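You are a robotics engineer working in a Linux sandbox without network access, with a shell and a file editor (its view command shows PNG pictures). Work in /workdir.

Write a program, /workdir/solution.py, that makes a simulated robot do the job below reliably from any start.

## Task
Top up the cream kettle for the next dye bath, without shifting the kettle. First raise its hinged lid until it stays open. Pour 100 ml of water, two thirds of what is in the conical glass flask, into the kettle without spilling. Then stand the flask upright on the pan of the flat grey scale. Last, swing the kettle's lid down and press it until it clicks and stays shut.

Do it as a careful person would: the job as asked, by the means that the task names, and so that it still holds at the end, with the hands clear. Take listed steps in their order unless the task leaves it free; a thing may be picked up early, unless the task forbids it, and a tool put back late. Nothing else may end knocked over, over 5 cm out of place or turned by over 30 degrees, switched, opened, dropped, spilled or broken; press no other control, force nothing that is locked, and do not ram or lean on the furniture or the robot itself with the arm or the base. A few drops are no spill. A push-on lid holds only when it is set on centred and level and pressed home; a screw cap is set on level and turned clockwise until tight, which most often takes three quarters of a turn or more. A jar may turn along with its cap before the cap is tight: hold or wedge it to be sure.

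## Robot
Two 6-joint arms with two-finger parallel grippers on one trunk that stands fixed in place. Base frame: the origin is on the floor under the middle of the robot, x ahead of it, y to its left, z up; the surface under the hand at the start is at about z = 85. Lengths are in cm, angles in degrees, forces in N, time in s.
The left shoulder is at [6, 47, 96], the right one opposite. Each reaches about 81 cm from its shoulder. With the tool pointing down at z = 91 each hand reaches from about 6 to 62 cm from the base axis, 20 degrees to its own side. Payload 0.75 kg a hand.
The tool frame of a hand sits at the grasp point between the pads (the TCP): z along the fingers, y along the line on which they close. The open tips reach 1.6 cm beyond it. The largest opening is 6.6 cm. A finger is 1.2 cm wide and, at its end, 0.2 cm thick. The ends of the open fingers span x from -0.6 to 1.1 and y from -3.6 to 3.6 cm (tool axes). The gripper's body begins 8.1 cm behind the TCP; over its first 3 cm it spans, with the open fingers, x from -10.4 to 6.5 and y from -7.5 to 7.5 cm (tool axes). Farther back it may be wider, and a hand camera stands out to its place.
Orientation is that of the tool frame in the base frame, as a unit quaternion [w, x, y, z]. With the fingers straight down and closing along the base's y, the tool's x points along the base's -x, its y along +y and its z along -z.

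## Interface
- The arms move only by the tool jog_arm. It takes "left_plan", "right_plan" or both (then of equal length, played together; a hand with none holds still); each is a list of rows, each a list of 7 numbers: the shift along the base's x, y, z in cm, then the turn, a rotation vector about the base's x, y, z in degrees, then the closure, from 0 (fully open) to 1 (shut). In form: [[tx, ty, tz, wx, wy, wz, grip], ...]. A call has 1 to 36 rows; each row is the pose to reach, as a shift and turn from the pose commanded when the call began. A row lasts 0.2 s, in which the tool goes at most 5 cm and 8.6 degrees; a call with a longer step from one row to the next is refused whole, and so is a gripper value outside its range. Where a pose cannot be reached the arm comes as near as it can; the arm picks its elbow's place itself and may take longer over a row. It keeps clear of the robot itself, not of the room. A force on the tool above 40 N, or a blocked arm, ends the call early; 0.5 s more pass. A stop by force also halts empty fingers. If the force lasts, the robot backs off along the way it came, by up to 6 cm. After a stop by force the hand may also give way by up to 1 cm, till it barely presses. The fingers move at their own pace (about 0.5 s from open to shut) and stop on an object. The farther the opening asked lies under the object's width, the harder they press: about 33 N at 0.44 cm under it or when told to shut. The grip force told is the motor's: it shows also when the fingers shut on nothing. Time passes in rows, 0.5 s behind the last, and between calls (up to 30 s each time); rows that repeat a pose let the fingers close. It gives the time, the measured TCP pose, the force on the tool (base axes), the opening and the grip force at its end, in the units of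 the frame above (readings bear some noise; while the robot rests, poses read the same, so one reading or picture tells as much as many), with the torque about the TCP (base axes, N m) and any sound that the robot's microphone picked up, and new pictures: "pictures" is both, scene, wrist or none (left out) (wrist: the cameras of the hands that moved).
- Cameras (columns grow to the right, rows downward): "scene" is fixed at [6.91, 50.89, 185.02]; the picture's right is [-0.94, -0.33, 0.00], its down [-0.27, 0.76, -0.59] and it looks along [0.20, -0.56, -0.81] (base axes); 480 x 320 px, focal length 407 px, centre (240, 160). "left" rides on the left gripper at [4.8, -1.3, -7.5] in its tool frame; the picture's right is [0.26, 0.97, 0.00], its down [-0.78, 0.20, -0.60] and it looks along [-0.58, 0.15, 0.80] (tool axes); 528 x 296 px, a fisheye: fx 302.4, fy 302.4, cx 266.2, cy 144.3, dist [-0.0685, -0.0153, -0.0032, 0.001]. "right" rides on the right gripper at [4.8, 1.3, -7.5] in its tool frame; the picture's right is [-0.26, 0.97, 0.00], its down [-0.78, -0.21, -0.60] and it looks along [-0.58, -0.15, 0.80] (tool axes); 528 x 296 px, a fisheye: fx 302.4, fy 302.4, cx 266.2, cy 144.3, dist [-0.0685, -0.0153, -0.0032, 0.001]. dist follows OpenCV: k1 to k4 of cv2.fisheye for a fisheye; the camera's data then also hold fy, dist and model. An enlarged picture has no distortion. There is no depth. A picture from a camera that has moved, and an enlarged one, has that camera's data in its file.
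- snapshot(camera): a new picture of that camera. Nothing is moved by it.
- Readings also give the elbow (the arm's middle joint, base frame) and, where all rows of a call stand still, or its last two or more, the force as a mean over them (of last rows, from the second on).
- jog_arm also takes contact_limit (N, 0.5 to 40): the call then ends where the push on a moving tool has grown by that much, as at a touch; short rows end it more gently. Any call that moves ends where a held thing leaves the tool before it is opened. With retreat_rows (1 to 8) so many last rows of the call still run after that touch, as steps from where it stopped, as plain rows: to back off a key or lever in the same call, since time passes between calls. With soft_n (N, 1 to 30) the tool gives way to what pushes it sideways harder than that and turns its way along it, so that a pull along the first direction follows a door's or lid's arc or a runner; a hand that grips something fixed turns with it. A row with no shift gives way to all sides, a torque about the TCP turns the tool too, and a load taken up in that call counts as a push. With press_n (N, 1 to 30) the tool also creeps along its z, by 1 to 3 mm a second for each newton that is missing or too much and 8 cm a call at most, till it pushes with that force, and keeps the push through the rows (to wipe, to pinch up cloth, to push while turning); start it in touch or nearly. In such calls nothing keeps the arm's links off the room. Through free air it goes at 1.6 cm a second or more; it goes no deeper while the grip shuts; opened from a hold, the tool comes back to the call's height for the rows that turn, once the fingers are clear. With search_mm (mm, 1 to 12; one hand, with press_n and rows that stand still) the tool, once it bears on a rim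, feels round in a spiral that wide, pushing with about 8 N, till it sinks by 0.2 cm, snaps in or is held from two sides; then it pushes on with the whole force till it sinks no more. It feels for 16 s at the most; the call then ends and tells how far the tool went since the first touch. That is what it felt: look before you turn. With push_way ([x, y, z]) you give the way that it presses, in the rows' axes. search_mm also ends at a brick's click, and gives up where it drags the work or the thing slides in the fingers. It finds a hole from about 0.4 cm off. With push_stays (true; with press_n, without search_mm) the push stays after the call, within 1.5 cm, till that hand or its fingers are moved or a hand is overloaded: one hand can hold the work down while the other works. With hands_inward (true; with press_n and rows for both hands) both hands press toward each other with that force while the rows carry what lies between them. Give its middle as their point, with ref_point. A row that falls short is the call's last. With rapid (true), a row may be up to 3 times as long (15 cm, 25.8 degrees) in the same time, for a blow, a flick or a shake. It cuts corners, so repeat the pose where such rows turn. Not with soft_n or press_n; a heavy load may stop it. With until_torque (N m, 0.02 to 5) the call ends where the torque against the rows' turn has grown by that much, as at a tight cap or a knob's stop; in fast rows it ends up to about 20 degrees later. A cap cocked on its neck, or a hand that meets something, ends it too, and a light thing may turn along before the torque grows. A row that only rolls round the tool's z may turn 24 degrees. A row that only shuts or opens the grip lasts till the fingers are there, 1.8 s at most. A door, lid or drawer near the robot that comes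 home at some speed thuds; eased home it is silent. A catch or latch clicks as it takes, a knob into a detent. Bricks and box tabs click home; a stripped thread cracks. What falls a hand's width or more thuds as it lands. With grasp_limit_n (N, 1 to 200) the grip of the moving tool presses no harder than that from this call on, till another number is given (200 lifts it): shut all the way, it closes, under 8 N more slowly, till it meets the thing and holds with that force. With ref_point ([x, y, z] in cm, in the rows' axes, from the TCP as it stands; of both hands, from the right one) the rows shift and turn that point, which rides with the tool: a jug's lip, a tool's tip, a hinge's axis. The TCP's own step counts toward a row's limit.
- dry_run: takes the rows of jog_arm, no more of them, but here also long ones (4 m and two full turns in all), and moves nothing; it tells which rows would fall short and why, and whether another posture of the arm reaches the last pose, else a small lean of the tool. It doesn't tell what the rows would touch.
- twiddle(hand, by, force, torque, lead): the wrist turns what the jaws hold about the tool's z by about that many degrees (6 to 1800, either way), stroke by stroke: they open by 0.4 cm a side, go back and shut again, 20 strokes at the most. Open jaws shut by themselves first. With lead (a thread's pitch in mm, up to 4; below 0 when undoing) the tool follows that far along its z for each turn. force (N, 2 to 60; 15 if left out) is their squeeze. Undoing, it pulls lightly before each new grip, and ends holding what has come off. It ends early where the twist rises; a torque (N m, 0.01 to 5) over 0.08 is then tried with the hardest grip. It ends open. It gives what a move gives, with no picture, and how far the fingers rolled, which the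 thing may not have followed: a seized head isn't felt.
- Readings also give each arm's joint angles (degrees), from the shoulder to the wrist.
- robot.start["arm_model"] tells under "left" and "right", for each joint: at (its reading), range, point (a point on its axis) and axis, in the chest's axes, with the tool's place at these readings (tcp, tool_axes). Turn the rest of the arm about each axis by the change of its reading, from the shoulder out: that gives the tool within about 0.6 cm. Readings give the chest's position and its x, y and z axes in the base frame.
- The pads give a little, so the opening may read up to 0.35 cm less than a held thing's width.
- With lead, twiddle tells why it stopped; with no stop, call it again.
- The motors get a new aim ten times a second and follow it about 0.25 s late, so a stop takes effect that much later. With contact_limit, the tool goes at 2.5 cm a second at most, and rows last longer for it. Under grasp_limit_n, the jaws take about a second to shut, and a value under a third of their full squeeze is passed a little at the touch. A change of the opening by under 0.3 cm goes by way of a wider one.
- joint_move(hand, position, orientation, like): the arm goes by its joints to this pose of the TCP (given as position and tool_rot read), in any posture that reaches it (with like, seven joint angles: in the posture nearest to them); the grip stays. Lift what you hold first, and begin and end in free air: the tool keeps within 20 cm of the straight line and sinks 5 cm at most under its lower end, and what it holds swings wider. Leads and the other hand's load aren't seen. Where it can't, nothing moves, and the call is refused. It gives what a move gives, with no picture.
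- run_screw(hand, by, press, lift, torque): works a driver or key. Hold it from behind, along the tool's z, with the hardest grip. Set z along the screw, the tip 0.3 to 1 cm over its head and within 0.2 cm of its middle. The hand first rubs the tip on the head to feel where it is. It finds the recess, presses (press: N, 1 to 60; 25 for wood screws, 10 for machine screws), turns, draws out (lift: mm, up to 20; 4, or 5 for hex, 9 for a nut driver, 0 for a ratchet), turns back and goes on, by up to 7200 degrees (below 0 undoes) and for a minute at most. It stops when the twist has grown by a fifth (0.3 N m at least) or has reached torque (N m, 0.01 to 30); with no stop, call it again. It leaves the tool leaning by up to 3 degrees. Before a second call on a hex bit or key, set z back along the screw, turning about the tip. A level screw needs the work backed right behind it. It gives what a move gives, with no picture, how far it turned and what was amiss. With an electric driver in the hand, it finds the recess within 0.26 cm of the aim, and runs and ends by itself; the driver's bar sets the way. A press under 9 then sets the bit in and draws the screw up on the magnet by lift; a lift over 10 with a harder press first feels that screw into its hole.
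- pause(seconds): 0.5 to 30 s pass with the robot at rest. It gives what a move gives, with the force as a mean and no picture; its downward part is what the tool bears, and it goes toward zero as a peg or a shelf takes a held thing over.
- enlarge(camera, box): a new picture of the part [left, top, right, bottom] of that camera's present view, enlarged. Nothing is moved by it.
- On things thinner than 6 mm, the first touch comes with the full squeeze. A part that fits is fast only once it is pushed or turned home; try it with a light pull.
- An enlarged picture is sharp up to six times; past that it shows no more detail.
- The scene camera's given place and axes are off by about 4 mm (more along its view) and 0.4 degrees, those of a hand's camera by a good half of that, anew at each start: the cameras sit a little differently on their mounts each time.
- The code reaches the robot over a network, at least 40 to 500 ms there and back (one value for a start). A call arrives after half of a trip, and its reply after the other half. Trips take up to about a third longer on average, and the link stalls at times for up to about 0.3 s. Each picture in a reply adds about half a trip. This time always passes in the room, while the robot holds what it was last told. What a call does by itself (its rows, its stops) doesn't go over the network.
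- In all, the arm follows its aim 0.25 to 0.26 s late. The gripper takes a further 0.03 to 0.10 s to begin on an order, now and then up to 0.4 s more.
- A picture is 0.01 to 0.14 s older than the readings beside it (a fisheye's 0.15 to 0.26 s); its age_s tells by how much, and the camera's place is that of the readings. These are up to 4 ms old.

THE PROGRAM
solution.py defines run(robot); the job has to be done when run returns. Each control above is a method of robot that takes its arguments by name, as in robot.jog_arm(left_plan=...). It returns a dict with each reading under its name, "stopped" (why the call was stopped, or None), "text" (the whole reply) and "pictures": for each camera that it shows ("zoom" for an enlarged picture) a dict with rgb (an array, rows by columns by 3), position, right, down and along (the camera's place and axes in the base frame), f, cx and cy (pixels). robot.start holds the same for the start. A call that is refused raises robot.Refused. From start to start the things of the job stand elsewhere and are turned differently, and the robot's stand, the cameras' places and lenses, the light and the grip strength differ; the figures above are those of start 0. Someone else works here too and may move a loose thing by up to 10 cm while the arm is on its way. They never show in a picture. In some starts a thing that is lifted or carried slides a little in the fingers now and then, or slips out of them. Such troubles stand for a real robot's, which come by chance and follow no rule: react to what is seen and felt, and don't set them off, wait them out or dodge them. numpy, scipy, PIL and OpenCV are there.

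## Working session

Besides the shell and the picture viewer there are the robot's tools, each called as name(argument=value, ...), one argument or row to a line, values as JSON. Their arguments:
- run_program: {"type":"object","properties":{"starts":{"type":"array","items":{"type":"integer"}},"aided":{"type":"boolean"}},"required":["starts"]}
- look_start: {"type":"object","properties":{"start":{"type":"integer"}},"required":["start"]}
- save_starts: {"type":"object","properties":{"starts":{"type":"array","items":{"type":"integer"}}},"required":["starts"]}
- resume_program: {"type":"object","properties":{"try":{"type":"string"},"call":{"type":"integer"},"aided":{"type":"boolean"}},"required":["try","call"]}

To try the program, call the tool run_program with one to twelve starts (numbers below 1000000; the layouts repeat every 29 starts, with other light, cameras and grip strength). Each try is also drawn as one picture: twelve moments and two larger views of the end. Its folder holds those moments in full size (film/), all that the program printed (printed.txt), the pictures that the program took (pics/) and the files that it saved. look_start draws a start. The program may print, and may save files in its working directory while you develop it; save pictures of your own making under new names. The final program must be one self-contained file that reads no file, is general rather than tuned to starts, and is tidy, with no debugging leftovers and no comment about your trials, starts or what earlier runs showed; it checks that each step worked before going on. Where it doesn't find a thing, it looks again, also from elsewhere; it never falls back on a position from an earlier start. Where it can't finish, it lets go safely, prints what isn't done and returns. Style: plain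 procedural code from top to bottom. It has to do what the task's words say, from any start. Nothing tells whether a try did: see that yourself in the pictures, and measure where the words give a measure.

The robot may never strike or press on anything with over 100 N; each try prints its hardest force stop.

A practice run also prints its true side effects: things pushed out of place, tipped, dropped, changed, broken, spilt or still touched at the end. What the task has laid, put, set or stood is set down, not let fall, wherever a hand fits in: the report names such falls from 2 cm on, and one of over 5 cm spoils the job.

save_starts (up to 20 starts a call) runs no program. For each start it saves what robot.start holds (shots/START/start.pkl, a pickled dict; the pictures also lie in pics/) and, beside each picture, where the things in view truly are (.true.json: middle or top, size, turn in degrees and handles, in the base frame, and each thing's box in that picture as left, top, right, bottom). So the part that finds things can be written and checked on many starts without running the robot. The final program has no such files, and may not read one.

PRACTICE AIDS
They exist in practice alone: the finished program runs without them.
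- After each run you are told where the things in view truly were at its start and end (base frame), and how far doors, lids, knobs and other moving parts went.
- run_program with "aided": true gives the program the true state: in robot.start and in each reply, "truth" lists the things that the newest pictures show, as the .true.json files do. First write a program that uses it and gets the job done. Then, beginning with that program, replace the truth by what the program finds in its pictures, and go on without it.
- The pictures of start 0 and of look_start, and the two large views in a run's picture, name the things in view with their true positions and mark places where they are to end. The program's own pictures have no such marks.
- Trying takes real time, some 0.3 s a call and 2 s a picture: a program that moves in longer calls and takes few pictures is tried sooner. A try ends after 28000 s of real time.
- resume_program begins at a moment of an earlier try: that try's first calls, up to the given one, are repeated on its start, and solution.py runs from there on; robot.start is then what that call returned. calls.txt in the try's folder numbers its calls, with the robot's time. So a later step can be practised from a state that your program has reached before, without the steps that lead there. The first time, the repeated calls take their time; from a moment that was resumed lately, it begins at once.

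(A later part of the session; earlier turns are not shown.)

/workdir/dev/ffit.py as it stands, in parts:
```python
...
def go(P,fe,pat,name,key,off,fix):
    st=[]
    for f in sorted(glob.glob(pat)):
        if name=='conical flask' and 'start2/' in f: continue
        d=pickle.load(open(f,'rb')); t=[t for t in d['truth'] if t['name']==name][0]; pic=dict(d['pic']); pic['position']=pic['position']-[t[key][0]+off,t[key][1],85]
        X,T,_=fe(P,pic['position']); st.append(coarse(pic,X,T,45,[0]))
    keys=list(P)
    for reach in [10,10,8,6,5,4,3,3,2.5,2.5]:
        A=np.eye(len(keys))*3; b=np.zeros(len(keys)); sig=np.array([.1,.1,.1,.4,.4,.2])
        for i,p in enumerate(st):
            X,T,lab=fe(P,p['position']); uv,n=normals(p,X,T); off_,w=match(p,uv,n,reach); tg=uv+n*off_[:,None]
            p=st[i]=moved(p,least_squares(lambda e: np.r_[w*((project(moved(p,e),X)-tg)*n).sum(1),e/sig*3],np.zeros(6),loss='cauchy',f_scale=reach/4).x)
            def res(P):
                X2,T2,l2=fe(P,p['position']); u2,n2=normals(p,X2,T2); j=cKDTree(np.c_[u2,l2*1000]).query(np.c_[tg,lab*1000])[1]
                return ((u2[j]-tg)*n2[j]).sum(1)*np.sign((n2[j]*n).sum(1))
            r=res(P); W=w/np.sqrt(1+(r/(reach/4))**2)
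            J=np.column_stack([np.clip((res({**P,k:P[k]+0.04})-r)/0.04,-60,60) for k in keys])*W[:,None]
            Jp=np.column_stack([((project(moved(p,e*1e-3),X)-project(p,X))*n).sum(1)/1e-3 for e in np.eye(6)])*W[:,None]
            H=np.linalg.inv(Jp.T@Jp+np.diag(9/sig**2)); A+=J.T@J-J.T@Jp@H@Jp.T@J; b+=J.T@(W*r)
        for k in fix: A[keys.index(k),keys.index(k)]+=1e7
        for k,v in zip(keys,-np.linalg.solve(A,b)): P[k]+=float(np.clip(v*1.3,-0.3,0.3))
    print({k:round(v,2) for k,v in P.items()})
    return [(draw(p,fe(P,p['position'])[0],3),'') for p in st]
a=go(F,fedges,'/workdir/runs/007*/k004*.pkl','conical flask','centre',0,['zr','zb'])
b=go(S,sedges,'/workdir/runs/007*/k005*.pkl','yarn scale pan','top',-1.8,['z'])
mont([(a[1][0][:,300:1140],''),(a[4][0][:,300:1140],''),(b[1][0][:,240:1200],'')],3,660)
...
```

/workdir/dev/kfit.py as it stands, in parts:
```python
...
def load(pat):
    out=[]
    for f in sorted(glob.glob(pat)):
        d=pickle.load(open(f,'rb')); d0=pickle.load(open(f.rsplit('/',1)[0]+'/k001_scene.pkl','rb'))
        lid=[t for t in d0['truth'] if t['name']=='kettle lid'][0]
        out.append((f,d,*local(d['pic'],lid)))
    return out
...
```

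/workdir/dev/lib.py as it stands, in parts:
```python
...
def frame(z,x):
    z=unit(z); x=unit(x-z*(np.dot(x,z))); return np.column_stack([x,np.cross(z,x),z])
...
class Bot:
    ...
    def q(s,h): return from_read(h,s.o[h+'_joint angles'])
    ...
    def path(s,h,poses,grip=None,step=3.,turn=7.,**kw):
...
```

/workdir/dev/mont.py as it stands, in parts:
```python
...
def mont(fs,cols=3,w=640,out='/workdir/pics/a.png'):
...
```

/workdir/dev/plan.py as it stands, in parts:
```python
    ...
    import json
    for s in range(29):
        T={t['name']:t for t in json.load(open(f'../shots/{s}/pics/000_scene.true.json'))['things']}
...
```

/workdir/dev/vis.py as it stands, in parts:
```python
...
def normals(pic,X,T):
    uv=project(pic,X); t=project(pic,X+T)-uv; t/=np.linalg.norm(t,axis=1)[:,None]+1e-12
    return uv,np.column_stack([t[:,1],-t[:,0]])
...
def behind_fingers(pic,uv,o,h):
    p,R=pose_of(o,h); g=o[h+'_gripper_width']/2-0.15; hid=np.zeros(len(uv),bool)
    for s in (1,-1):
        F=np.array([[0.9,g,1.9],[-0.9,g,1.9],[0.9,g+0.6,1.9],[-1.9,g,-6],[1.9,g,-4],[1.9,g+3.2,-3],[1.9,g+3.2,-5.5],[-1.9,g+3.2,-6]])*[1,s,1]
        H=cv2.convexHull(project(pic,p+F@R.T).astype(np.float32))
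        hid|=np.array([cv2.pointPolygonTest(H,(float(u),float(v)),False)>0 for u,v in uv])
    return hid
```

View /workdir/pics/a.png

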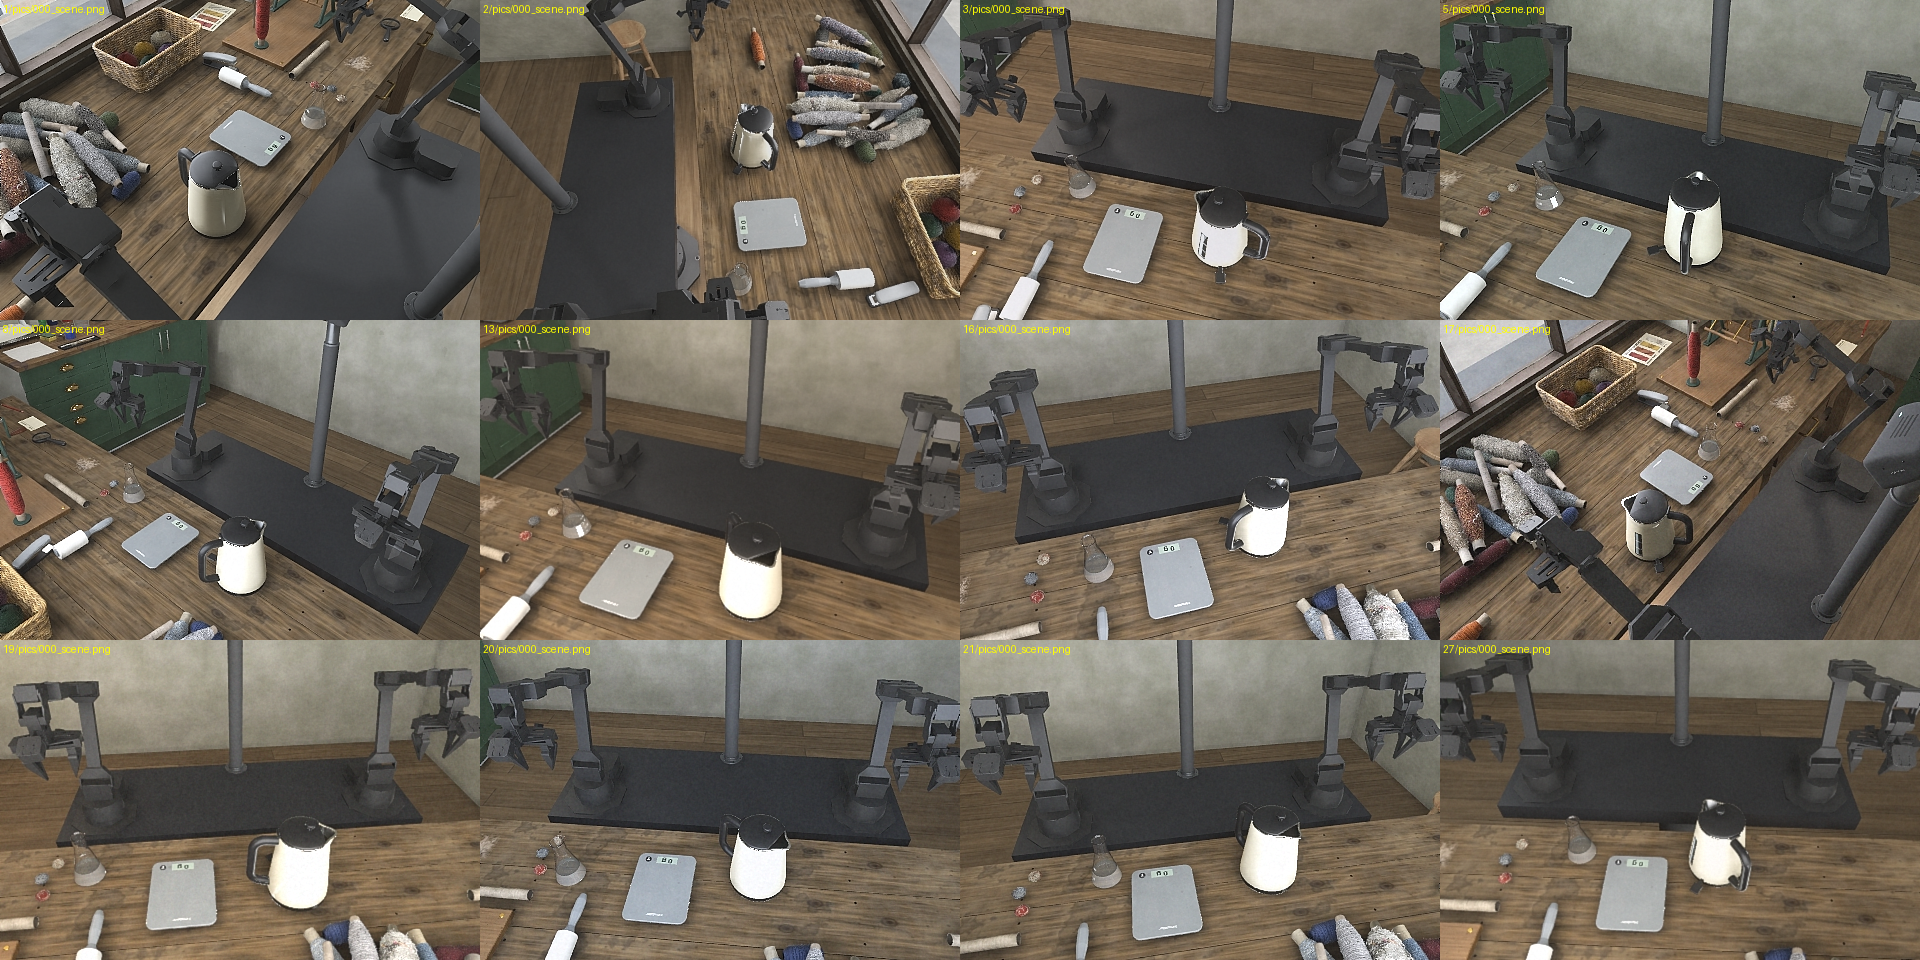

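```bash
mkdir -p /workdir/src; cd /workdir/src
cat > p1.py <<'E'
"""Top up the kettle from the flask, stand the flask on the scale and shut the lid.

The things are found by fitting their outlines to the pictures. The same fits correct the arms'
joint readings, so all poses below are true poses (4 x 4, cm) and all angles are in degrees.
"""
import itertools

import cv2
import numpy as np
from numpy.linalg import inv, norm
from scipy.spatial.transform import Rotation

UP = np.array([0., 0., 1.])
TABLE = 85.

# The arms. Joints: waist, upper arm (0 is upright), elbow, forearm roll, wrist pitch, wrist roll.
SHOULDER = {'left': np.array([6., 47., 96.]), 'right': np.array([6., -47., 96.])}
SIDE = {'left': -1, 'right': 1}
UPPER_ARM, FOREARM, HAND = 30.59, 30., 19.97
TOOL_AXES = np.array([[0., 0., 1.], [0., 1., 0.], [-1., 0., 0.]])
LOWEST = np.array([-175., -92.7, 5., -175., -105., -175.])
HIGHEST = np.array([175., 81.3, 166.8, 175., 126., 175.])
FRICTION = np.array([.25, 1., .4, .25, .25, .2])  # how far a moving joint trails its command
OPENING = 6.6

# The things, each in its own frame on the table. Profiles are (radius, height).
KETTLE_WALL = np.array([(7.93, 1.22), (7.91, 2.72), (7.13, 10.), (5.97, 19.51)])  # handle at +x
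LID = np.array([(5.93, 19.7), (5.93, 19.9), (3.56, 20.32), (1.78, 20.72)])
LID_FRONT = -4.33
HINGE = np.array([6.23, 0., 19.9])
KNOB = np.array([-1.29, 0., 22.06])
KNOB_CAP = np.array([(1., -.41), (1.15, -.25), (1.15, .25), (1., .41)])
LID_OPEN = 82.
FLASK_CONE = np.array([(4.19, .4), (1.7, 10.75)])
FLASK_LIP = np.array([(1.77, 14.2), (1.87, 14.35), (1.77, 14.5)])
FLASK_INSIDE = np.array([(4.16, .27), (1.45, 10.1), (1.45, 14.5)])
SCALE_SIZE = np.array([10.66, 8.3, 1.8])  # half length, half width, height; display at -x
PAN = np.array([1.8, 0., 1.8])
MIDDLE = {'kettle': 14., 'flask': 6., 'scale': 1.8}
RADIUS = {'kettle': 16., 'flask': 10., 'scale': 14.}
FULL_ML, POUR_ML = 150., 100.

now = {}    # the newest readings, and what the program knows of the job
world = {}  # places (x, y, yaw) of the things, and the errors of the arms and cameras
views = []  # the fits that `world` rests on


# ---------------------------------------------------------------------------------- geometry

def rot(vector):
    return cv2.Rodrigues(np.radians(np.asarray(vector, float)))[0]


def rotvec(matrix):
    return np.degrees(cv2.Rodrigues(np.ascontiguousarray(matrix[:3, :3]))[0].ravel())


def unit(v):
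    return v / norm(v, axis=-1, keepdims=True)


def heading(azimuth, elevation=0.):
    a, e = np.radians([azimuth, elevation])
    return np.array([np.cos(a) * np.cos(e), np.sin(a) * np.cos(e), np.sin(e)])


def bearing(v):
    return np.degrees(np.arctan2(v[1], v[0]))


def pose(place=(0, 0, 0), turn=(0, 0, 0)):
    matrix = np.eye(4)
    matrix[:3, :3] = rot(turn) if np.ndim(turn) == 1 else turn
    matrix[:3, 3] = place
    return matrix


def about(point, turn):
    return pose(point, turn) @ pose(-np.asarray(point))


def apply(matrix, points):
    return points @ matrix[:3, :3].T + matrix[:3, 3]


def axes(z, y):
    return np.column_stack([np.cross(y, z), y, z])


def standing(place):
    return pose([place[0], place[1], TABLE], [0, 0, place[2]])


def lid_turn(angle):
    return about(HINGE, [0, angle, 0])


def forward(hand, q):
    """The tool's pose, the elbow and the wrist at these joint angles."""
    upper = rot([0, 0, q[0]]) @ rot([0, q[1] - 90, 0])
    fore = upper @ rot([0, q[2], 0])
    tool = fore @ rot([q[3], 0, 0]) @ rot([0, q[4], 0]) @ rot([q[5], 0, 0])
    elbow = SHOULDER[hand] + UPPER_ARM * upper[:, 0]
    wrist = elbow + FOREARM * fore[:, 0]
    return pose(wrist + HAND * tool[:, 0], tool @ TOOL_AXES), elbow, wrist


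def inverse(hand, tool):
    """The postures (wrist bent one way or the other) that put the tool at this pose."""
    w = tool[:3, 3] - HAND * tool[:3, 2] - SHOULDER[hand]
    d = norm(w)
    if not 10 < d < UPPER_ARM + FOREARM - .3:
        return []
    bend = np.degrees(np.arccos((d * d - UPPER_ARM ** 2 - FOREARM ** 2) / (2 * UPPER_ARM * FOREARM)))
    lean = 90 - np.degrees(np.arcsin(w[2] / d)
                           + np.arccos((UPPER_ARM ** 2 + d * d - FOREARM ** 2) / (2 * UPPER_ARM * d)))
    m = (rot([0, 0, bearing(w)]) @ rot([0, lean - 90 + bend, 0])).T @ tool[:3, :3] @ TOOL_AXES.T
    pitch = np.degrees(np.arccos(np.clip(m[0, 0], -1, 1)))
    return [np.array([bearing(w), lean, bend, bearing([-s * m[2, 0], s * m[1, 0]]), s * pitch,
                      bearing([s * m[0, 2], s * m[0, 1]])]) for s in (1, -1)]


def read_joints(hand):
    j, s = now[hand + '_joint angles'], SIDE[hand]
    return np.array([s * j[0], j[1] + 11.3, j[3] - 11.2, s * j[4], j[5], s * j[6]])


def joints(hand):
    return read_joints(hand) + world[hand][6:]


def tool_pose(hand):
    return forward(hand, joints(hand))[0]


# ------------------------------------------------------------------------------------ shapes

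def rings(profile, n=72):
    a = np.linspace(0, 2 * np.pi, n, endpoint=False)
    return np.vstack([np.column_stack([r * np.cos(a), r * np.sin(a), np.full(n, z)]) for r, z in profile])


def curve(points, gap, closed=False, flat=None):
    """Evenly spaced edge points along a line: rows of place and direction."""
    flat = points if flat is None else flat
    if closed:
        points, flat = np.vstack([points, points[:1]]), np.vstack([flat, flat[:1]])
    run = np.r_[0, np.cumsum(norm(np.diff(flat, axis=0), axis=1))]
    at = np.arange(gap / 2, run[-1], gap)
    here, ahead = (np.column_stack([np.interp(at + d, run, c) for c in points.T]) for d in (0, .02))
    return np.hstack([here, ahead - here])


def outline(points, eye, gap):
    """The edge points round a convex body as seen from the eye."""
    sight = points.mean(0) - eye
    seen = (points - eye) @ axes(unit(sight), unit(np.cross(sight, [.3, .9, .1])))
    flat = seen[:, :2] / seen[:, 2:] * norm(sight)
    hull = cv2.convexHull(flat.astype(np.float32), returnPoints=False)[:, 0]
    return curve(points[hull], gap, True, flat[hull])


def corner(u, v):
    """The signed distance from the region where both u and v are below zero."""
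    return np.hypot(np.maximum(u, 0), np.maximum(v, 0)) + np.minimum(np.maximum(u, v), 0)


def kettle_gap(points, angle):
    """How far points of the kettle's frame lie outside its body, handle, lid and knob."""
    x, y, z = points.T
    body = corner(np.hypot(x, y) - np.interp(z, *KETTLE_WALL.T[::-1]), z - KETTLE_WALL[-1, 1])
    handle = corner(np.hypot(corner(x - 10.4, abs(z - 11) - 4.8) - 2.2, y) - 1.13, 5 - x)
    on_lid = apply(lid_turn(-angle), points)
    x, y, z = on_lid.T
    r = np.hypot(x, y)
    lid = corner(np.maximum(r - LID[0, 0], LID_FRONT - x),
                 np.maximum(LID[0, 1] - .2 - z, z - np.interp(r, *LID[:0:-1].T)))
    x, y, z = (on_lid - KNOB).T
    return np.min([body, handle, lid, corner(np.hypot(x, y) - 1.15, abs(z) - .41)], axis=0)


def unhidden(edge, eye, angle):
    rays = edge[:, None, :3] + unit(eye - edge[:, :3])[:, None] * np.arange(.6, 24, .4)[:, None]
    return edge[kettle_gap(rays.reshape(-1, 3), angle).reshape(len(edge), -1).min(1) > -.18]


def lid_edges(eye, angle):
    lid = rings(LID)
    lid[:, 0] = np.maximum(lid[:, 0], LID_FRONT)
    rim = outline(apply(lid_turn(angle), lid), eye, .4)
    if angle < 10:
        rim = rim[(((eye - rim[:, :3]) * rim[:, :3])[:, :2].sum(1) < 0) | (rim[:, 0] < LID_FRONT + .3)]
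    knob = outline(apply(lid_turn(angle), rings(KNOB_CAP, 36) + KNOB), eye, .2)
    return unhidden(np.vstack([rim, knob]), eye, angle)


def body_edges(eye, angle):
    wall = outline(rings(KETTLE_WALL), eye, .6)
    wall = wall[(wall[:, 2] < 19.2) & ((wall[:, 0] > -4.2) | (wall[:, 2] < 12))]
    rim = curve(rings(KETTLE_WALL[-1:]), .4, True)
    rim = rim[(((eye - rim[:, :3]) * rim[:, :3])[:, :2].sum(1) > 0) & (abs(rim[:, 0] - .6) < 4.8)]
    a = np.radians(np.linspace(-55, 55, 45))
    r = 5.97 + 2.16 * np.exp(-(a / .31) ** 2)
    spout = curve(np.column_stack([-r * np.cos(a), r * np.sin(a), np.full(45, 19.47)]), .4)
    grip = curve(np.array([[6.2, 0, 18.07], [10.4, 0, 17.77], [12.1, 0, 16.37], [12.6, 0, 14.57],
                           [12.6, 0, 5.85], [11.1, 0, 4], [8, 0, 4]]), .7)
    across = np.hstack([1.13 * unit(np.cross(grip[:, 3:], grip[:, :3] - eye)), 0 * grip[:, 3:]])
    parts = [wall, rim, spout, grip + across, grip - across]
    if eye[0] > -3:
        parts.append(outline(rings([(.35, -1.9), (.35, 1.9)], 16)[:, [0, 2, 1]] + HINGE, eye, .4))
    return unhidden(np.vstack(parts), eye, angle)


def water_profile(ml):
    """Bottom and surface of so much water in the upright flask."""
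    z = np.linspace(FLASK_INSIDE[0, 1], 8, 200)
    r = np.interp(z, *FLASK_INSIDE.T[::-1])
    held = np.r_[0, np.cumsum(np.pi * (r[1:] * r[:-1]) * np.diff(z))]
    return np.array([FLASK_INSIDE[0], [np.interp(ml, held, r), np.interp(ml, held, z)]])


def glass_edges(eye, above):
    cone = outline(rings(FLASK_CONE), eye, .3)
    neck = outline(rings([FLASK_CONE[1], (1.7, 14.)]), eye, .3)
    return np.vstack([cone[(cone[:, 2] > above) & (cone[:, 2] < 10.4)],
                      neck[(neck[:, 2] > 11) & (neck[:, 2] < 13.5)], outline(rings(FLASK_LIP), eye, .25)])


def flask_edges(eye, ml):
    water = water_profile(ml)
    sides = outline(rings(water), eye, .3)
    return np.vstack([curve(rings(water[1:]), .3, True), sides[sides[:, 2] < water[1, 1] - .3],
                      glass_edges(eye, water[1, 1] + .5)])


def scale_top():
    round_corner = rings([(2.1, SCALE_SIZE[2])], 40)
    return round_corner + np.sign(round_corner + 1e-6) * np.r_[SCALE_SIZE[:2] - 2.1, 0]


def scale_edges(eye):
    z = SCALE_SIZE[2]
    display = np.array([[-9.61, -2.7, z], [-7.27, -2.7, z], [-7.27, 2.7, z], [-9.61, 2.7, z]])
    return np.vstack([outline(scale_top(), eye, .6), curve(display, .4, True),
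                      curve(rings([(.73, z + .15)]) + [-8.6, -5.5, 0], .4, True)])


def edges(thing, eye):
    """The edges that a thing shows to an eye, in its own frame and in its present state."""
    if thing == 'kettle':
        return np.vstack([body_edges(eye, now['lid']), lid_edges(eye, now['lid'])])
    return flask_edges(eye, now['ml']) if thing == 'flask' else scale_edges(eye)


E
cat > p2.py <<'E'
# ---------------------------------------------------------------------------------- pictures

def prepare(camera, picture):
    """Adds brightness and colour layers to a picture, and notes where its camera was told to be."""
    rgb = picture['rgb'].astype(np.float32)
    r, g, b = np.log(rgb + 12).transpose(2, 0, 1)
    layers = np.dstack([np.log(rgb.mean(2) + 12), 1.2 * (r - b), 1.2 * (g - (r + b) / 2)])
    told = pose(picture['position'], np.column_stack([picture[k] for k in ('right', 'down', 'along')]))
    pic = dict(picture, camera=camera, layers=cv2.GaussianBlur(layers, (0, 0), .7), mount=told,
               usable=np.pad(np.ones(np.subtract(r.shape, 6), np.uint8), 3))
    if camera != 'scene':
        pic['joints'] = read_joints(camera)
        pic['mount'] = inv(forward(camera, pic['joints'])[0]) @ told
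        finger = np.array([[.9, 0, 1.9], [-.9, 0, 1.9], [.9, .6, 1.9], [-1.9, 0, -6], [1.9, 0, -4],
                           [1.9, 3.2, -3], [1.9, 3.2, -5.5], [-1.9, 3.2, -6]])
        finger[:, 1] += now[camera + '_gripper_width'] / 2 - .15
        for s in (1, -1):
            uv = project(pic, apply(inv(pic['mount']), finger * [1, s, 1]))
            cv2.fillConvexPoly(pic['usable'], cv2.convexHull(np.clip(uv, -9e3, 9e3).astype(np.int32)), 0)
    return pic


def camera_pose(pic, errors):
    e = errors[pic['camera']]
    mount = pose(pic['mount'][:3, 3] + e[:3], rot(e[3:6]) @ pic['mount'][:3, :3])
    return mount if pic['camera'] == 'scene' else forward(pic['camera'], pic['joints'] + e[6:])[0] @ mount


def project(pic, points):
    """Pixels of points that are given in the camera's frame."""
    xy, z = points[..., :2], points[..., 2:]
    if pic.get('model') == 'fisheye':
        r = norm(xy, axis=-1, keepdims=True) + 1e-9
        t = np.minimum(np.arctan2(r, z), 1.45)
        size = t * np.polyval([*pic['dist'][::-1], 1], t * t) / r
    else:
        size = 1 / np.maximum(z, .5)
    return [pic['cx'], pic['cy']] + pic['f'] * xy * size


def sample(image, uv, border=cv2.BORDER_REPLICATE):
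    return cv2.remap(image, (uv - .5).astype(np.float32), None, cv2.INTER_LINEAR, borderMode=border)


def in_picture(pic, seen, edge):
    """The edge points that the picture shows, their pixels and their normals."""
    uv = project(pic, apply(seen, edge[:, :3]))
    along = unit(project(pic, apply(seen, edge[:, :3] + edge[:, 3:])) - uv + 1e-12)
    shown = sample(pic['usable'], uv[None], cv2.BORDER_CONSTANT)[0] > 0
    return edge[shown, :3], uv[shown], along[shown, ::-1] * [1, -1]


def match(pic, uv, normal, reach):
    """How far along its normal each point's best edge lies, and how clear that edge is."""
    steps = np.arange(-reach - 1, reach + 1.01, .5)
    line = uv[:, None] + normal[:, None] * steps[:, None]
    colour = np.mean([sample(pic['layers'], line + normal[:, None, ::-1] * [k, -k]) for k in range(-2, 3)], 0)
    strength = norm(colour[:, 4:] - colour[:, :-4], axis=2)
    before, here, after = strength[:, :-2], strength[:, 1:-1], strength[:, 2:]
    clear = np.where((here > before) & (here >= after), here / (here + .12), 0)
    best = np.arange(len(uv)), (clear * np.exp(-(steps[3:-3] / reach) ** 2)).argmax(1)
    fine = .5 * (before - after)[best] / ((before - 2 * here + after)[best] - 1e-9)
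    return steps[3:-3][best[1]] + .5 * np.clip(fine, -1, 1), clear[best]


def edge_maps(pic):
    """For twelve directions, how clear an edge of that direction lies near each pixel."""
    if 'maps' not in pic:
        dx, dy = cv2.Sobel(pic['layers'], -1, 1, 0) / 4, cv2.Sobel(pic['layers'], -1, 0, 1) / 4
        slopes = [norm(dx * c + dy * s, axis=2) for c, s, _ in map(heading, range(0, 180, 15))]
        pure = [np.maximum(slopes[k] - slopes[k - 6], 0) * pic['usable'] for k in range(12)]
        pic['maps'] = np.array([cv2.GaussianBlur(m / (m + .12), (0, 0), 1.3) for m in pure], np.float32)
    return pic['maps']


def slide(pic, guesses, shape, span):
    """Slides each guessed pose over the picture by up to span pixels; gives the best."""
    maps = np.pad(edge_maps(pic), ((0, 0), (span, span), (span, span)))
    best = -1, guesses[0]
    for seen in guesses:
        edge = shape(inv(seen)[:3, 3])
        _, uv, normal = in_picture(pic, seen, edge)
        score = np.zeros((2 * span + 1,) * 2)
        for (u, v), k in zip(uv.astype(int), np.round(bearing(normal.T) / 15).astype(int) % 12):
            score += maps[k, v:v + 2 * span + 1, u:u + 2 * span + 1]
        score /= np.sqrt(len(edge))
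        if score.max() > best[0]:
            dv, du = np.subtract(np.unravel_index(score.argmax(), score.shape), span)
            best = score.max(), pose(turn=np.degrees([-dv, du, 0]) / pic['f']) @ seen
    return best[1]


def nudge(step, middle):
    return pose(step[:3]) @ about(middle * UP, step[3:])


def difference(a, b, middle):
    """The step that nudges pose a to pose b."""
    d = inv(a) @ b
    return np.r_[apply(d, middle * UP) - middle * UP, rotvec(d)]


def fit(pic, seen, shape, middle, slack, reaches=(8, 5, 3, 2.5)):
    """Fits a shape's pose in the camera's frame to the picture's edges, within about this slack."""
    start, prior = seen, np.diag(1 / np.square(slack))
    for reach in reaches:
        edge = shape(inv(seen)[:3, 3])
        points, uv, normal = in_picture(pic, seen, edge)
        if len(points) < 30:
            return dict(seen=seen, quality=0.)
        offset, clear = match(pic, uv, normal, reach)
        slope = np.column_stack([((project(pic, apply(seen, points + d)) - uv) * normal).sum(1) * 100
                                 for d in np.eye(3) / 100])
        slope = np.hstack([slope, np.radians(np.cross(points - middle * UP, slope))])
        pull, step = prior @ difference(seen, start, middle), np.zeros(6)
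        for _ in range(6):
            weight = clear ** 2 / (1 + ((slope @ step - offset) / max(.7, reach / 4)) ** 2)
            sure = (slope.T * weight) @ slope
            step = np.linalg.solve(sure + prior, slope.T @ (weight * offset) + pull)
        seen = seen @ nudge(step, middle)
    miss = offset - slope @ step
    return dict(seen=seen, sure=sure, rest=np.linalg.solve(sure + prior / 50, slope.T @ (weight * miss)),
                quality=np.mean(clear * np.exp(-(miss / 1.5) ** 2)) * min(1, 2.5 * len(points) / len(edge)))


def misfit(view, guess):
    seen = inv(camera_pose(view, guess)) @ standing(guess[view['place']])
    return view['weight'] @ (difference(view['seen'], seen, view['middle']) - view['rest'])


def remember(pic, thing, found):
    """Adds a fit to the views, and works out the places and errors that suit all views best."""
    shape_error = np.diag(np.square([.04, .04, .04, .15, .15, .3]))
    values, vectors = np.linalg.eigh(inv(inv(found['sure'] / 2 + 1e-6 * np.eye(6)) + shape_error))
    views.append(dict(found, place=thing, middle=MIDDLE[thing], camera=pic['camera'], mount=pic['mount'],
                      joints=pic.get('joints'), weight=(vectors * np.sqrt(abs(values))).T))
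    spread = {'scene': [.5] * 3 + [.3] * 3, 'left': [.18] * 3 + [.2] * 3 + [2.5] * 6}
    spread['right'] = spread['left']
    ends = np.cumsum([len(v) for v in world.values()])
    columns = {name: np.arange(end - len(world[name]), end) for name, end in zip(world, ends)}
    prior = np.concatenate([1 / np.square(spread.get(name, [30.] * 3)) for name in world])
    for trust in (30, 10, 4, 4):
        total = np.diag(prior)
        pull = -prior * np.concatenate([v * (name in spread) for name, v in world.items()])
        for view in views:
            miss, slope = misfit(view, world), np.zeros((6, len(prior)))
            for name in (view['camera'], view['place']):
                for column, d in zip(columns[name], np.eye(len(world[name])) / 50):
                    slope[:, column] = 50 * (misfit(view, {**world, name: world[name] + d}) - miss)
            weight = 1 / (1 + (norm(miss) / trust) ** 2)
            total += weight * slope.T @ slope
            pull -= weight * slope.T @ miss
        step = np.linalg.solve(total, pull)
        for name in world:
            world[name] = world[name] + step[columns[name]]


def forget(thing):
    """A thing has left its place. Its old views still tell of the arms' errors."""
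    if thing in world:
        former = f'{thing} before view {len(views)}'
        world[former] = world.pop(thing)
        for view in views:
            if view['place'] == thing:
                view['place'] = former


def blob(thing, eye):
    """The border of the patch by which a thing stands out from the bench."""
    if thing == 'kettle':
        wall = outline(rings(KETTLE_WALL), eye, 1.5)
        rim = outline(rings(KETTLE_WALL[-1:]), eye, 1.) * [1, 1, 1, -1, -1, -1]
        return np.vstack([wall[wall[:, 2] < 19], rim[unit(rim[:, :2]) @ unit(eye[:2]) > .3]])
    if thing == 'flask':
        return outline(rings(water_profile(now['ml'])), eye, .6)
    return outline(scale_top(), eye, 1.5)


def candidates(pic, thing):
    """The likeliest places on the bench: the kettle is lighter than it, water and scale are greyer."""
    camera = camera_pose(pic, world)
    layer = cv2.GaussianBlur(pic['layers'] @ np.float32([1, 0, 0] if thing == 'kettle' else [.4, -1, 0]),
                             (0, 0), .8)
    gap, band = (.5, .5) if thing == 'flask' else (1., 1.)
    grid = np.array([[x, y, 0] for x in np.arange(-4, 4, gap) for y in np.arange(-4, 4, gap)])
    found = []
    for x, y, yaw in itertools.product(range(20, 70, 8), range(-60, 61, 8),
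                                       range(-90, 90, 10) if thing == 'scale' else [0]):
        seen = inv(camera) @ standing([x, y, yaw])
        points, _, normal = in_picture(pic, seen, border := blob(thing, inv(seen)[:3, 3]))
        if len(points) < .6 * len(border):
            continue
        uv = project(pic, apply(seen, points + (grid @ rot([0, 0, yaw]))[:, None]))
        out = normal * band * pic['f'] / norm(seen[:3, 3])
        contrast = np.tanh((sample(layer, uv - out) - sample(layer, uv + out)) / .25)
        score = contrast.mean(1) - .5 * contrast.std(1)
        found.append((score.max(), *(grid[score.argmax()] + [x, y, yaw])))
    places = []
    for _, *place in sorted(found, reverse=True):
        if len(places) < 4 and all(norm(np.subtract(place, other)[:2]) > 4 for other in places):
            places.append(np.array(place))
    return places


E
cd /workdir; cat > dev/t1.py <<'E'
import sys,json,pickle,time; sys.path.insert(0,'/workdir/dev')
exec(open('/workdir/src/p1.py').read()+open('/workdir/src/p2.py').read())
def truth_places(things):
    T={t['name']:t for t in things}; o={}
    if 'kettle lid' in T:
        c=np.array(T['kettle lid']['centre']); o['kettle']=np.r_[c[:2],bearing(np.array(T['kettle lid']['pivot'])-c)]
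    if 'conical flask' in T: o['flask']=np.r_[T['conical flask']['centre'][:2],0]
    if 'yarn scale pan' in T: o['scale']=np.r_[np.array(T['yarn scale pan']['top'][:2])-[1.8,0],0]
    return o
def reset():
    world.clear(); views.clear(); world.update(scene=np.zeros(6),left=np.zeros(12),right=np.zeros(12)); now.update(lid=0.,ml=150.)
def draw(pic,seen,edge,s=2):
    im=cv2.resize(pic['rgb'],None,fx=s,fy=s,interpolation=cv2.INTER_CUBIC)
    for u,v in in_picture(pic,seen,edge)[1]*s: cv2.circle(im,(int(u),int(v)),1,(255,0,0),-1)
    return im
if __name__=='__main__':
  for s in range(40):
    reset(); d=pickle.load(open(f'/workdir/shots/{s}/start.pkl','rb')); now.update(d)
    P=truth_places(json.load(open(f'/workdir/shots/{s}/pics/000_scene.true.json'))['things']); pic=prepare('scene',d['pictures']['scene']); line=f'{s}'
    for th in P:
        t=time.time(); C=candidates(pic,th); e=[norm((c-P[th])[:2]) for c in C]; k=int(np.argmin(e))
        line+=f' | {th} #{k} {e[k]:.1f} {C[k][2]:.0f} {time.time()-t:.1f}s'
    print(line)
E
python3 dev/t1.py
```

```text
0 | kettle #0 0.9 0 0.1s | flask #0 0.5 0 0.1s | scale #0 0.0 0 1.0s
1 | kettle #0 2.0 0 0.1s | flask #0 1.7 0 0.1s | scale #0 1.4 0 1.0s
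2 | kettle #0 1.7 0 0.1s | flask #0 0.2 0 0.1s | scale #0 0.0 0 1.0s
3 | kettle #0 1.1 0 0.1s | flask #0 0.5 0 0.1s | scale #0 1.0 0 0.9s
4 | kettle #0 2.4 0 0.1s | flask #0 0.7 0 0.1s | scale #0 1.0 0 0.9s
5 | kettle #0 1.5 0 0.1s | flask #0 1.1 0 0.1s | scale #0 1.0 0 0.9s
6 | kettle #0 1.5 0 0.1s | flask #0 0.4 0 0.1s | scale #0 0.0 0 0.9s
7 | kettle #0 1.3 0 0.1s | flask #0 0.8 0 0.1s | scale #0 1.0 -10 1.1s
8 | kettle #0 1.4 0 0.1s | flask #0 0.6 0 0.1s | scale #0 1.0 0 1.0s
9 | kettle #0 1.6 0 0.1s | flask #0 0.7 0 0.1s | scale #0 0.0 0 0.8s
10 | kettle #0 1.7 0 0.1s | flask #0 0.9 0 0.1s | scale #0 0.0 0 0.9s
11 | kettle #0 0.8 0 0.1s | flask #0 0.1 0 0.1s | scale #0 0.0 0 0.9s
12 | kettle #0 1.0 0 0.1s | flask #0 1.4 0 0.1s | scale #0 1.0 0 0.9s
13 | kettle #0 1.0 0 0.1s | flask #0 1.8 0 0.1s | scale #0 2.2 0 0.9s
14 | kettle #0 0.3 0 0.1s | flask #0 0.4 0 0.1s | scale #0 1.0 0 1.1s
15 | kettle #0 0.6 0 0.1s | flask #0 0.2 0 0.1s | scale #0 0.0 0 0.9s
16 | kettle #0 1.0 0 0.1s | flask #0 1.0 0 0.1s | scale #0 1.0 0 1.0s
17 | kettle #0 2.2 0 0.1s | flask #0 1.4 0 0.1s | scale #0 1.4 0 1.1s
18 | kettle #0 1.4 0 0.1s | flask #0 2.2 0 0.1s | scale #1 1.4 0 1.0s
19 | kettle #0 0.9 0 0.2s | flask #0 1.0 0 0.1s | scale #0 1.0 0 1.1s
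20 | kettle #0 1.1 0 0.2s | flask #0 1.6 0 0.1s | scale #0 1.0 0 1.0s
21 | kettle #0 1.6 0 0.1s | flask #0 1.3 0 0.1s | scale #0 1.0 0 0.9s
22 | kettle #0 0.4 0 0.1s | flask #0 0.5 0 0.1s | scale #0 0.0 0 0.9s
23 | kettle #0 1.0 0 0.1s | flask #0 0.4 0 0.1s | scale #0 0.0 0 0.9s
24 | kettle #0 0.8 0 0.1s | flask #0 1.2 0 0.1s | scale #0 1.0 0 0.9s
25 | kettle #0 1.9 0 0.1s | flask #0 1.0 0 0.1s | scale #0 0.0 0 0.8s
26 | kettle #0 0.1 0 0.1s | flask #0 0.6 0 0.1s | scale #0 1.0 0 0.8s
27 | kettle #0 2.7 0 0.1s | flask #0 1.1 0 0.1s | scale #0 1.4 0 1.0s
28 | kettle #0 0.3 0 0.1s | flask #0 0.6 0 0.1s | scale #0 0.0 0 1.0s
29 | kettle #0 0.9 0 0.1s | flask #0 0.1 0 0.1s | scale #0 0.0 0 0.9s
30 | kettle #0 0.8 0 0.1s | flask #0 1.6 0 0.1s | scale #0 1.0 0 0.9s
31 | kettle #0 0.8 0 0.1s | flask #0 0.5 0 0.1s | scale #0 0.0 0 0.9s
32 | kettle #0 1.1 0 0.1s | flask #0 0.4 0 0.1s | scale #0 0.0 0 1.0s
33 | kettle #0 1.4 0 0.1s | flask #0 0.9 0 0.1s | scale #0 1.0 0 0.9s
34 | kettle #0 1.1 0 0.1s | flask #0 1.0 0 0.1s | scale #0 1.0 0 0.8s
35 | kettle #0 1.3 0 0.1s | flask #0 0.7 0 0.1s | scale #0 1.0 0 0.8s
36 | kettle #0 0.4 0 0.1s | flask #0 1.6 0 0.1s | scale #0 1.4 0 0.7s
37 | kettle #0 0.6 0 0.1s | flask #0 1.0 0 0.1s | scale #0 1.4 0 0.9s
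38 | kettle #0 0.6 0 0.1s | flask #0 0.4 0 0.1s | scale #0 1.0 0 0.8s
39 | kettle #0 1.1 0 0.1s | flask #0 1.3 0 0.1s | scale #0 1.0 0 0.9s
```

```bash
cd /workdir; ls runs/007_start0 runs/009_start21| head -60; cat > dev/t2.py <<'E'
from t1 import *
import glob; from mont import mont
ims=[]
for f in sorted(glob.glob('/workdir/runs/007*/k005*.pkl')):
    d=pickle.load(open(f,'rb')); reset(); now.update(d['o']); pic=prepare('scene',d['pic']); P=truth_places(d['truth'])
    res=[]
    for a in (10.3,10.5,10.7,10.9):
      for b in np.arange(7.4,8.7,.15):
        SCALE_SIZE[:2]=a,b; sh=lambda e: edges('scale',e)
        seen=slide(pic,[inv(camera_pose(pic,world))@standing(P['scale'])],sh,45)
        r=fit(pic,seen,sh,1.8,[1,1,.3,.3,.3,5]); res.append((round(r['quality'],2),a,round(b,2),r['seen']))
    res.sort(key=lambda r:-r[0]); print([r[:3] for r in res[:4]]); SCALE_SIZE[:2]=res[0][1:3]
    ims.append((draw(pic,res[0][3],edges('scale',inv(res[0][3])[:3,3])),f[-30:]))
mont(ims,3,660)
E
cd dev; python3 t2.py
```

```text
runs/007_start0:
calls.txt
film
film.png
k001_scene.pkl
k002_scenezK.pkl
k003_scenezL.pkl
k004_scenezF.pkl
k005_scenezS.pkl
k006_leftK.pkl
k007_leftK.pkl
k008_leftK.pkl
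k009_leftK.pkl
pics
printed.txt
solution.py

runs/009_start21:
calls.txt
film
film.png
pics
printed.txt
solution.py
[(np.float64(0.69), 10.9, np.float64(8.45)), (np.float64(0.65), 10.9, np.float64(8.6)), (np.float64(0.53), 10.9, np.float64(8.3)), (np.float64(0.49), 10.9, np.float64(8.0))]
[(np.float64(0.64), 10.7, np.float64(8.45)), (np.float64(0.61), 10.7, np.float64(8.6)), (np.float64(0.61), 10.9, np.float64(8.45)), (np.float64(0.61), 10.9, np.float64(8.6))]
[(np.float64(0.63), 10.9, np.float64(8.45)), (np.float64(0.63), 10.9, np.float64(8.6)), (np.float64(0.62), 10.7, np.float64(8.3)), (np.float64(0.62), 10.7, np.float64(8.45))]
[(np.float64(0.63), 10.7, np.float64(8.45)), (np.float64(0.63), 10.9, np.float64(8.45)), (np.float64(0.58), 10.5, np.float64(8.3)), (np.float64(0.57), 10.7, np.float64(8.3))]
[(np.float64(0.69), 10.9, np.float64(8.45)), (np.float64(0.58), 10.7, np.float64(8.3)), (np.float64(0.58), 10.9, np.float64(8.6)), (np.float64(0.53), 10.9, np.float64(8.3))]
[(np.float64(0.63), 10.9, np.float64(8.6)), (np.float64(0.62), 10.7, np.float64(8.45)), (np.float64(0.61), 10.7, np.float64(8.6)), (np.float64(0.61), 10.9, np.float64(8.45))]
```

View /workdir/pics/a.png

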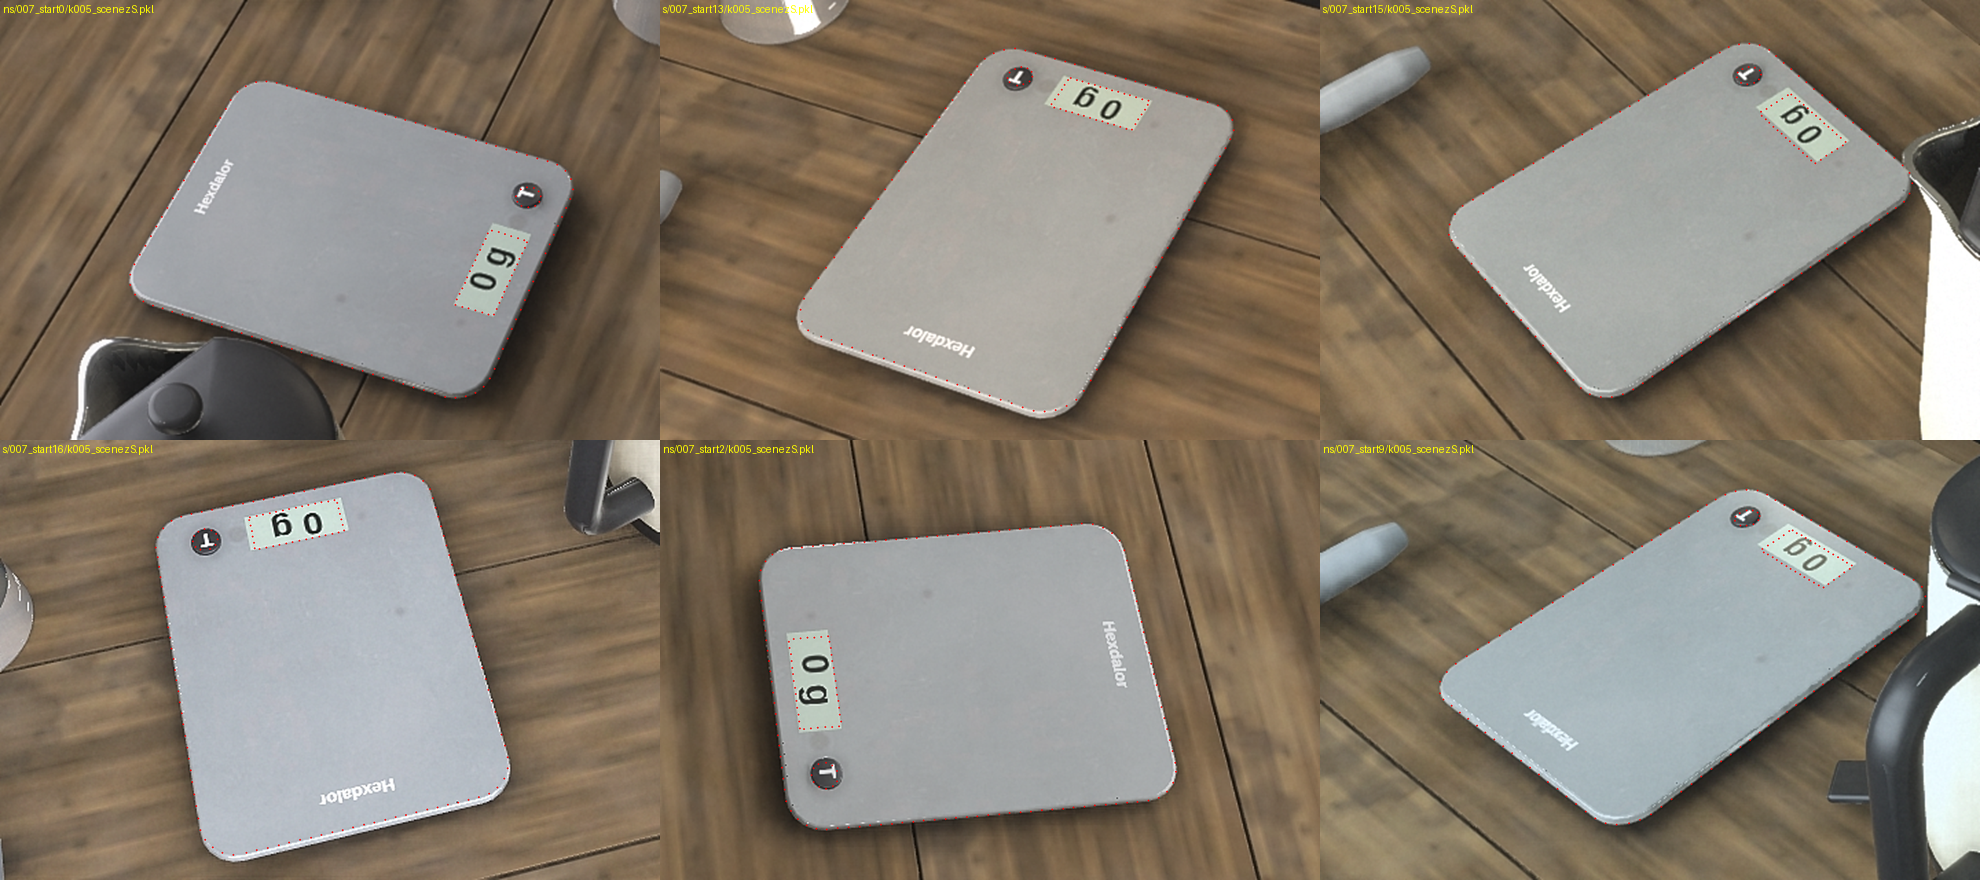

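```bash
cd /workdir/dev; cat > t3.py <<'E'
from t1 import *
import glob
G=dict(a=10.75,b=8.4,r=2.1,t=.4,d0=-9.8,d1=-7.3,w=2.98,bx=-8.6,br=.75)
def sh(eye,G):
    c=rings([(G['r'],1.8),(G['r'],1.8-G['t'])],40); top=c+np.sign(c+1e-6)*[G['a']-G['r'],G['b']-G['r'],0]; z=1.8
    disp=np.array([[G['d0'],-G['w'],z],[G['d1'],-G['w'],z],[G['d1'],G['w'],z],[G['d0'],G['w'],z]])
    return np.vstack([outline(top,eye,.6),curve(disp,.4,True),curve(rings([(G['br'],z+.15)])+[G['bx'],-5.5,0],.4,True)])
D=[]
for f in sorted(glob.glob('/workdir/runs/007*/k005*.pkl')):
    d=pickle.load(open(f,'rb')); reset(); now.update(d['o']); pic=prepare('scene',d['pic']); P=truth_places(d['truth'])
    D.append((pic,slide(pic,[inv(camera_pose(pic,world))@standing(P['scale'])],lambda e:sh(e,G),45)))
def Q(G): return np.mean([fit(p,s,lambda e:sh(e,G),1.8,[.3,.3,.2,.3,.3,1])['quality'] for p,s in D])
q=Q(G)
for st in (.15,.1,.05,.05):
    for k in G:
        if k=='bx': continue
        for s in (st,-st):
            while (q2:=Q({**G,k:G[k]+s}))>q+1e-4: q=q2; G[k]+=s
    print(round(q,3),{k:round(v,2) for k,v in G.items()})
E
python3 t3.py
```

```text
0.714 {'a': 10.9, 'b': 8.4, 'r': 2.1, 't': 0.7, 'd0': -9.8, 'd1': -7.45, 'w': 2.98, 'bx': -8.6, 'br': 0.9}
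0.721 {'a': 10.9, 'b': 8.4, 'r': 1.9, 't': 0.7, 'd0': -9.8, 'd1': -7.35, 'w': 2.98, 'bx': -8.6, 'br': 0.9}
0.736 {'a': 10.9, 'b': 8.45, 'r': 1.95, 't': 0.6, 'd0': -9.8, 'd1': -7.4, 'w': 3.03, 'bx': -8.6, 'br': 0.9}
0.743 {'a': 10.95, 'b': 8.45, 'r': 2.0, 't': 0.6, 'd0': -9.85, 'd1': -7.45, 'w': 3.03, 'bx': -8.6, 'br': 0.9}
```

```bash
cd /workdir; python3 - <<'E'
import re
s=open('src/p1.py').read()
s=s.replace("SCALE_SIZE = np.array([10.66, 8.3, 1.8])","SCALE_SIZE = np.array([10.95, 8.45, 1.8])")
a=s.index("def scale_top"); b=s.index("def edges(thing")
s=s[:a]+'''def scale_plate():
    corners = rings([(2., SCALE_SIZE[2]), (2., SCALE_SIZE[2] - .6)], 40)
    return corners + np.sign(corners + 1e-6) * np.r_[SCALE_SIZE[:2] - 2., 0]


def scale_edges(eye):
    z = SCALE_SIZE[2]
    display = np.array([[-9.85, -3, z], [-7.45, -3, z], [-7.45, 3, z], [-9.85, 3, z]])
    return np.vstack([outline(scale_plate(), eye, .6), curve(display, .4, True),
                      curve(rings([(.9, z + .15)]) + [-8.6, -5.5, 0], .4, True)])


'''+s[b:]
open('src/p1.py','w').write(s)
s=open('src/p2.py').read().replace('scale_top()','scale_plate()'); open('src/p2.py','w').write(s)
E
cd dev; sed -i 's/for s in range(29):/for s in (0,1,2,3,8,13,16,20):/' plan.py; time python3 plan.py; cd ..; ls runs/006_start3 runs/006_start3/film | head -40
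```

```text
0 (38.3, 14.6, 154.0)  | l 140 -75 72 0 -1 18 1.8 | l 140 -75 72 0 -1 18 1.8 | r 115 60 72 0 1 25 1.8 | r 115 60 72 0 1 25 1.8
1 (34.9, 8.8, -7.0)  | l 126 60 72 0 1 21 1.8 | l 126 60 72 0 1 21 1.8 | r 115 -60 72 0 1 21 1.8 | r 115 -60 72 0 1 21 1.8
2 (47.5, 14.4, -65.0)  | l None | l None | r 301 -60 72 0 -1 26 1.8 | r 152 -45 72 -35 -1 20 1.1
3 (38.0, 11.5, 72.0)  | l 184 105 72 0 1 54 1.9 | l 104 -30 72 -35 1 8 1.3 | r None | r None
8 (38.3, 10.5, -24.0)  | l None | l None | r 113 -60 72 0 1 27 1.8 | r 113 -60 72 0 1 27 1.8
13 (37.5, 16.1, -136.0)  | l 130 -75 72 0 -1 39 1.8 | l 93 15 30 -35 1 8 4.3 | r None | r 177 30 60 -35 1 18 2.1
16 (36.5, 12.1, -65.0)  | l None | l None | r 218 -90 72 0 1 31 1.9 | r 138 -30 72 -35 1 35 1.3
20 (37.8, 11.2, -124.0)  | l 122 -60 72 0 1 37 1.8 | l 122 -135 15 35 1 24 3.7 | r None | r 208 -30 72 -35 1 31 1.3
runs/006_start3:
calls.txt
film
film.png
k001_left.pkl
k002_leftz.pkl
k003_left.pkl
k004_leftz.pkl
k005_left.pkl
k006_leftz.pkl
k007_left.pkl
k008_leftz.pkl
k009_left.pkl
k010_left.pkl
k011_scenez.pkl
k012_left.pkl
k013_left.pkl
k014_left.pkl
k015_left.pkl
k016_left.pkl
k017_left.pkl
k018_left.pkl
k019_left.pkl
k020_left.pkl
k021_left.pkl
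k022_left.pkl
k023_left.pkl
k024_scenez.pkl
k025_left.pkl
k026_left.pkl
k027_scenez.pkl
pics
printed.txt
solution.py

runs/006_start3/film:
00_0s.png
01_5s.png
02_12s.png
03_17s.png
real	0m10.282s
user	0m9.837s
sys	0m0.123s
```

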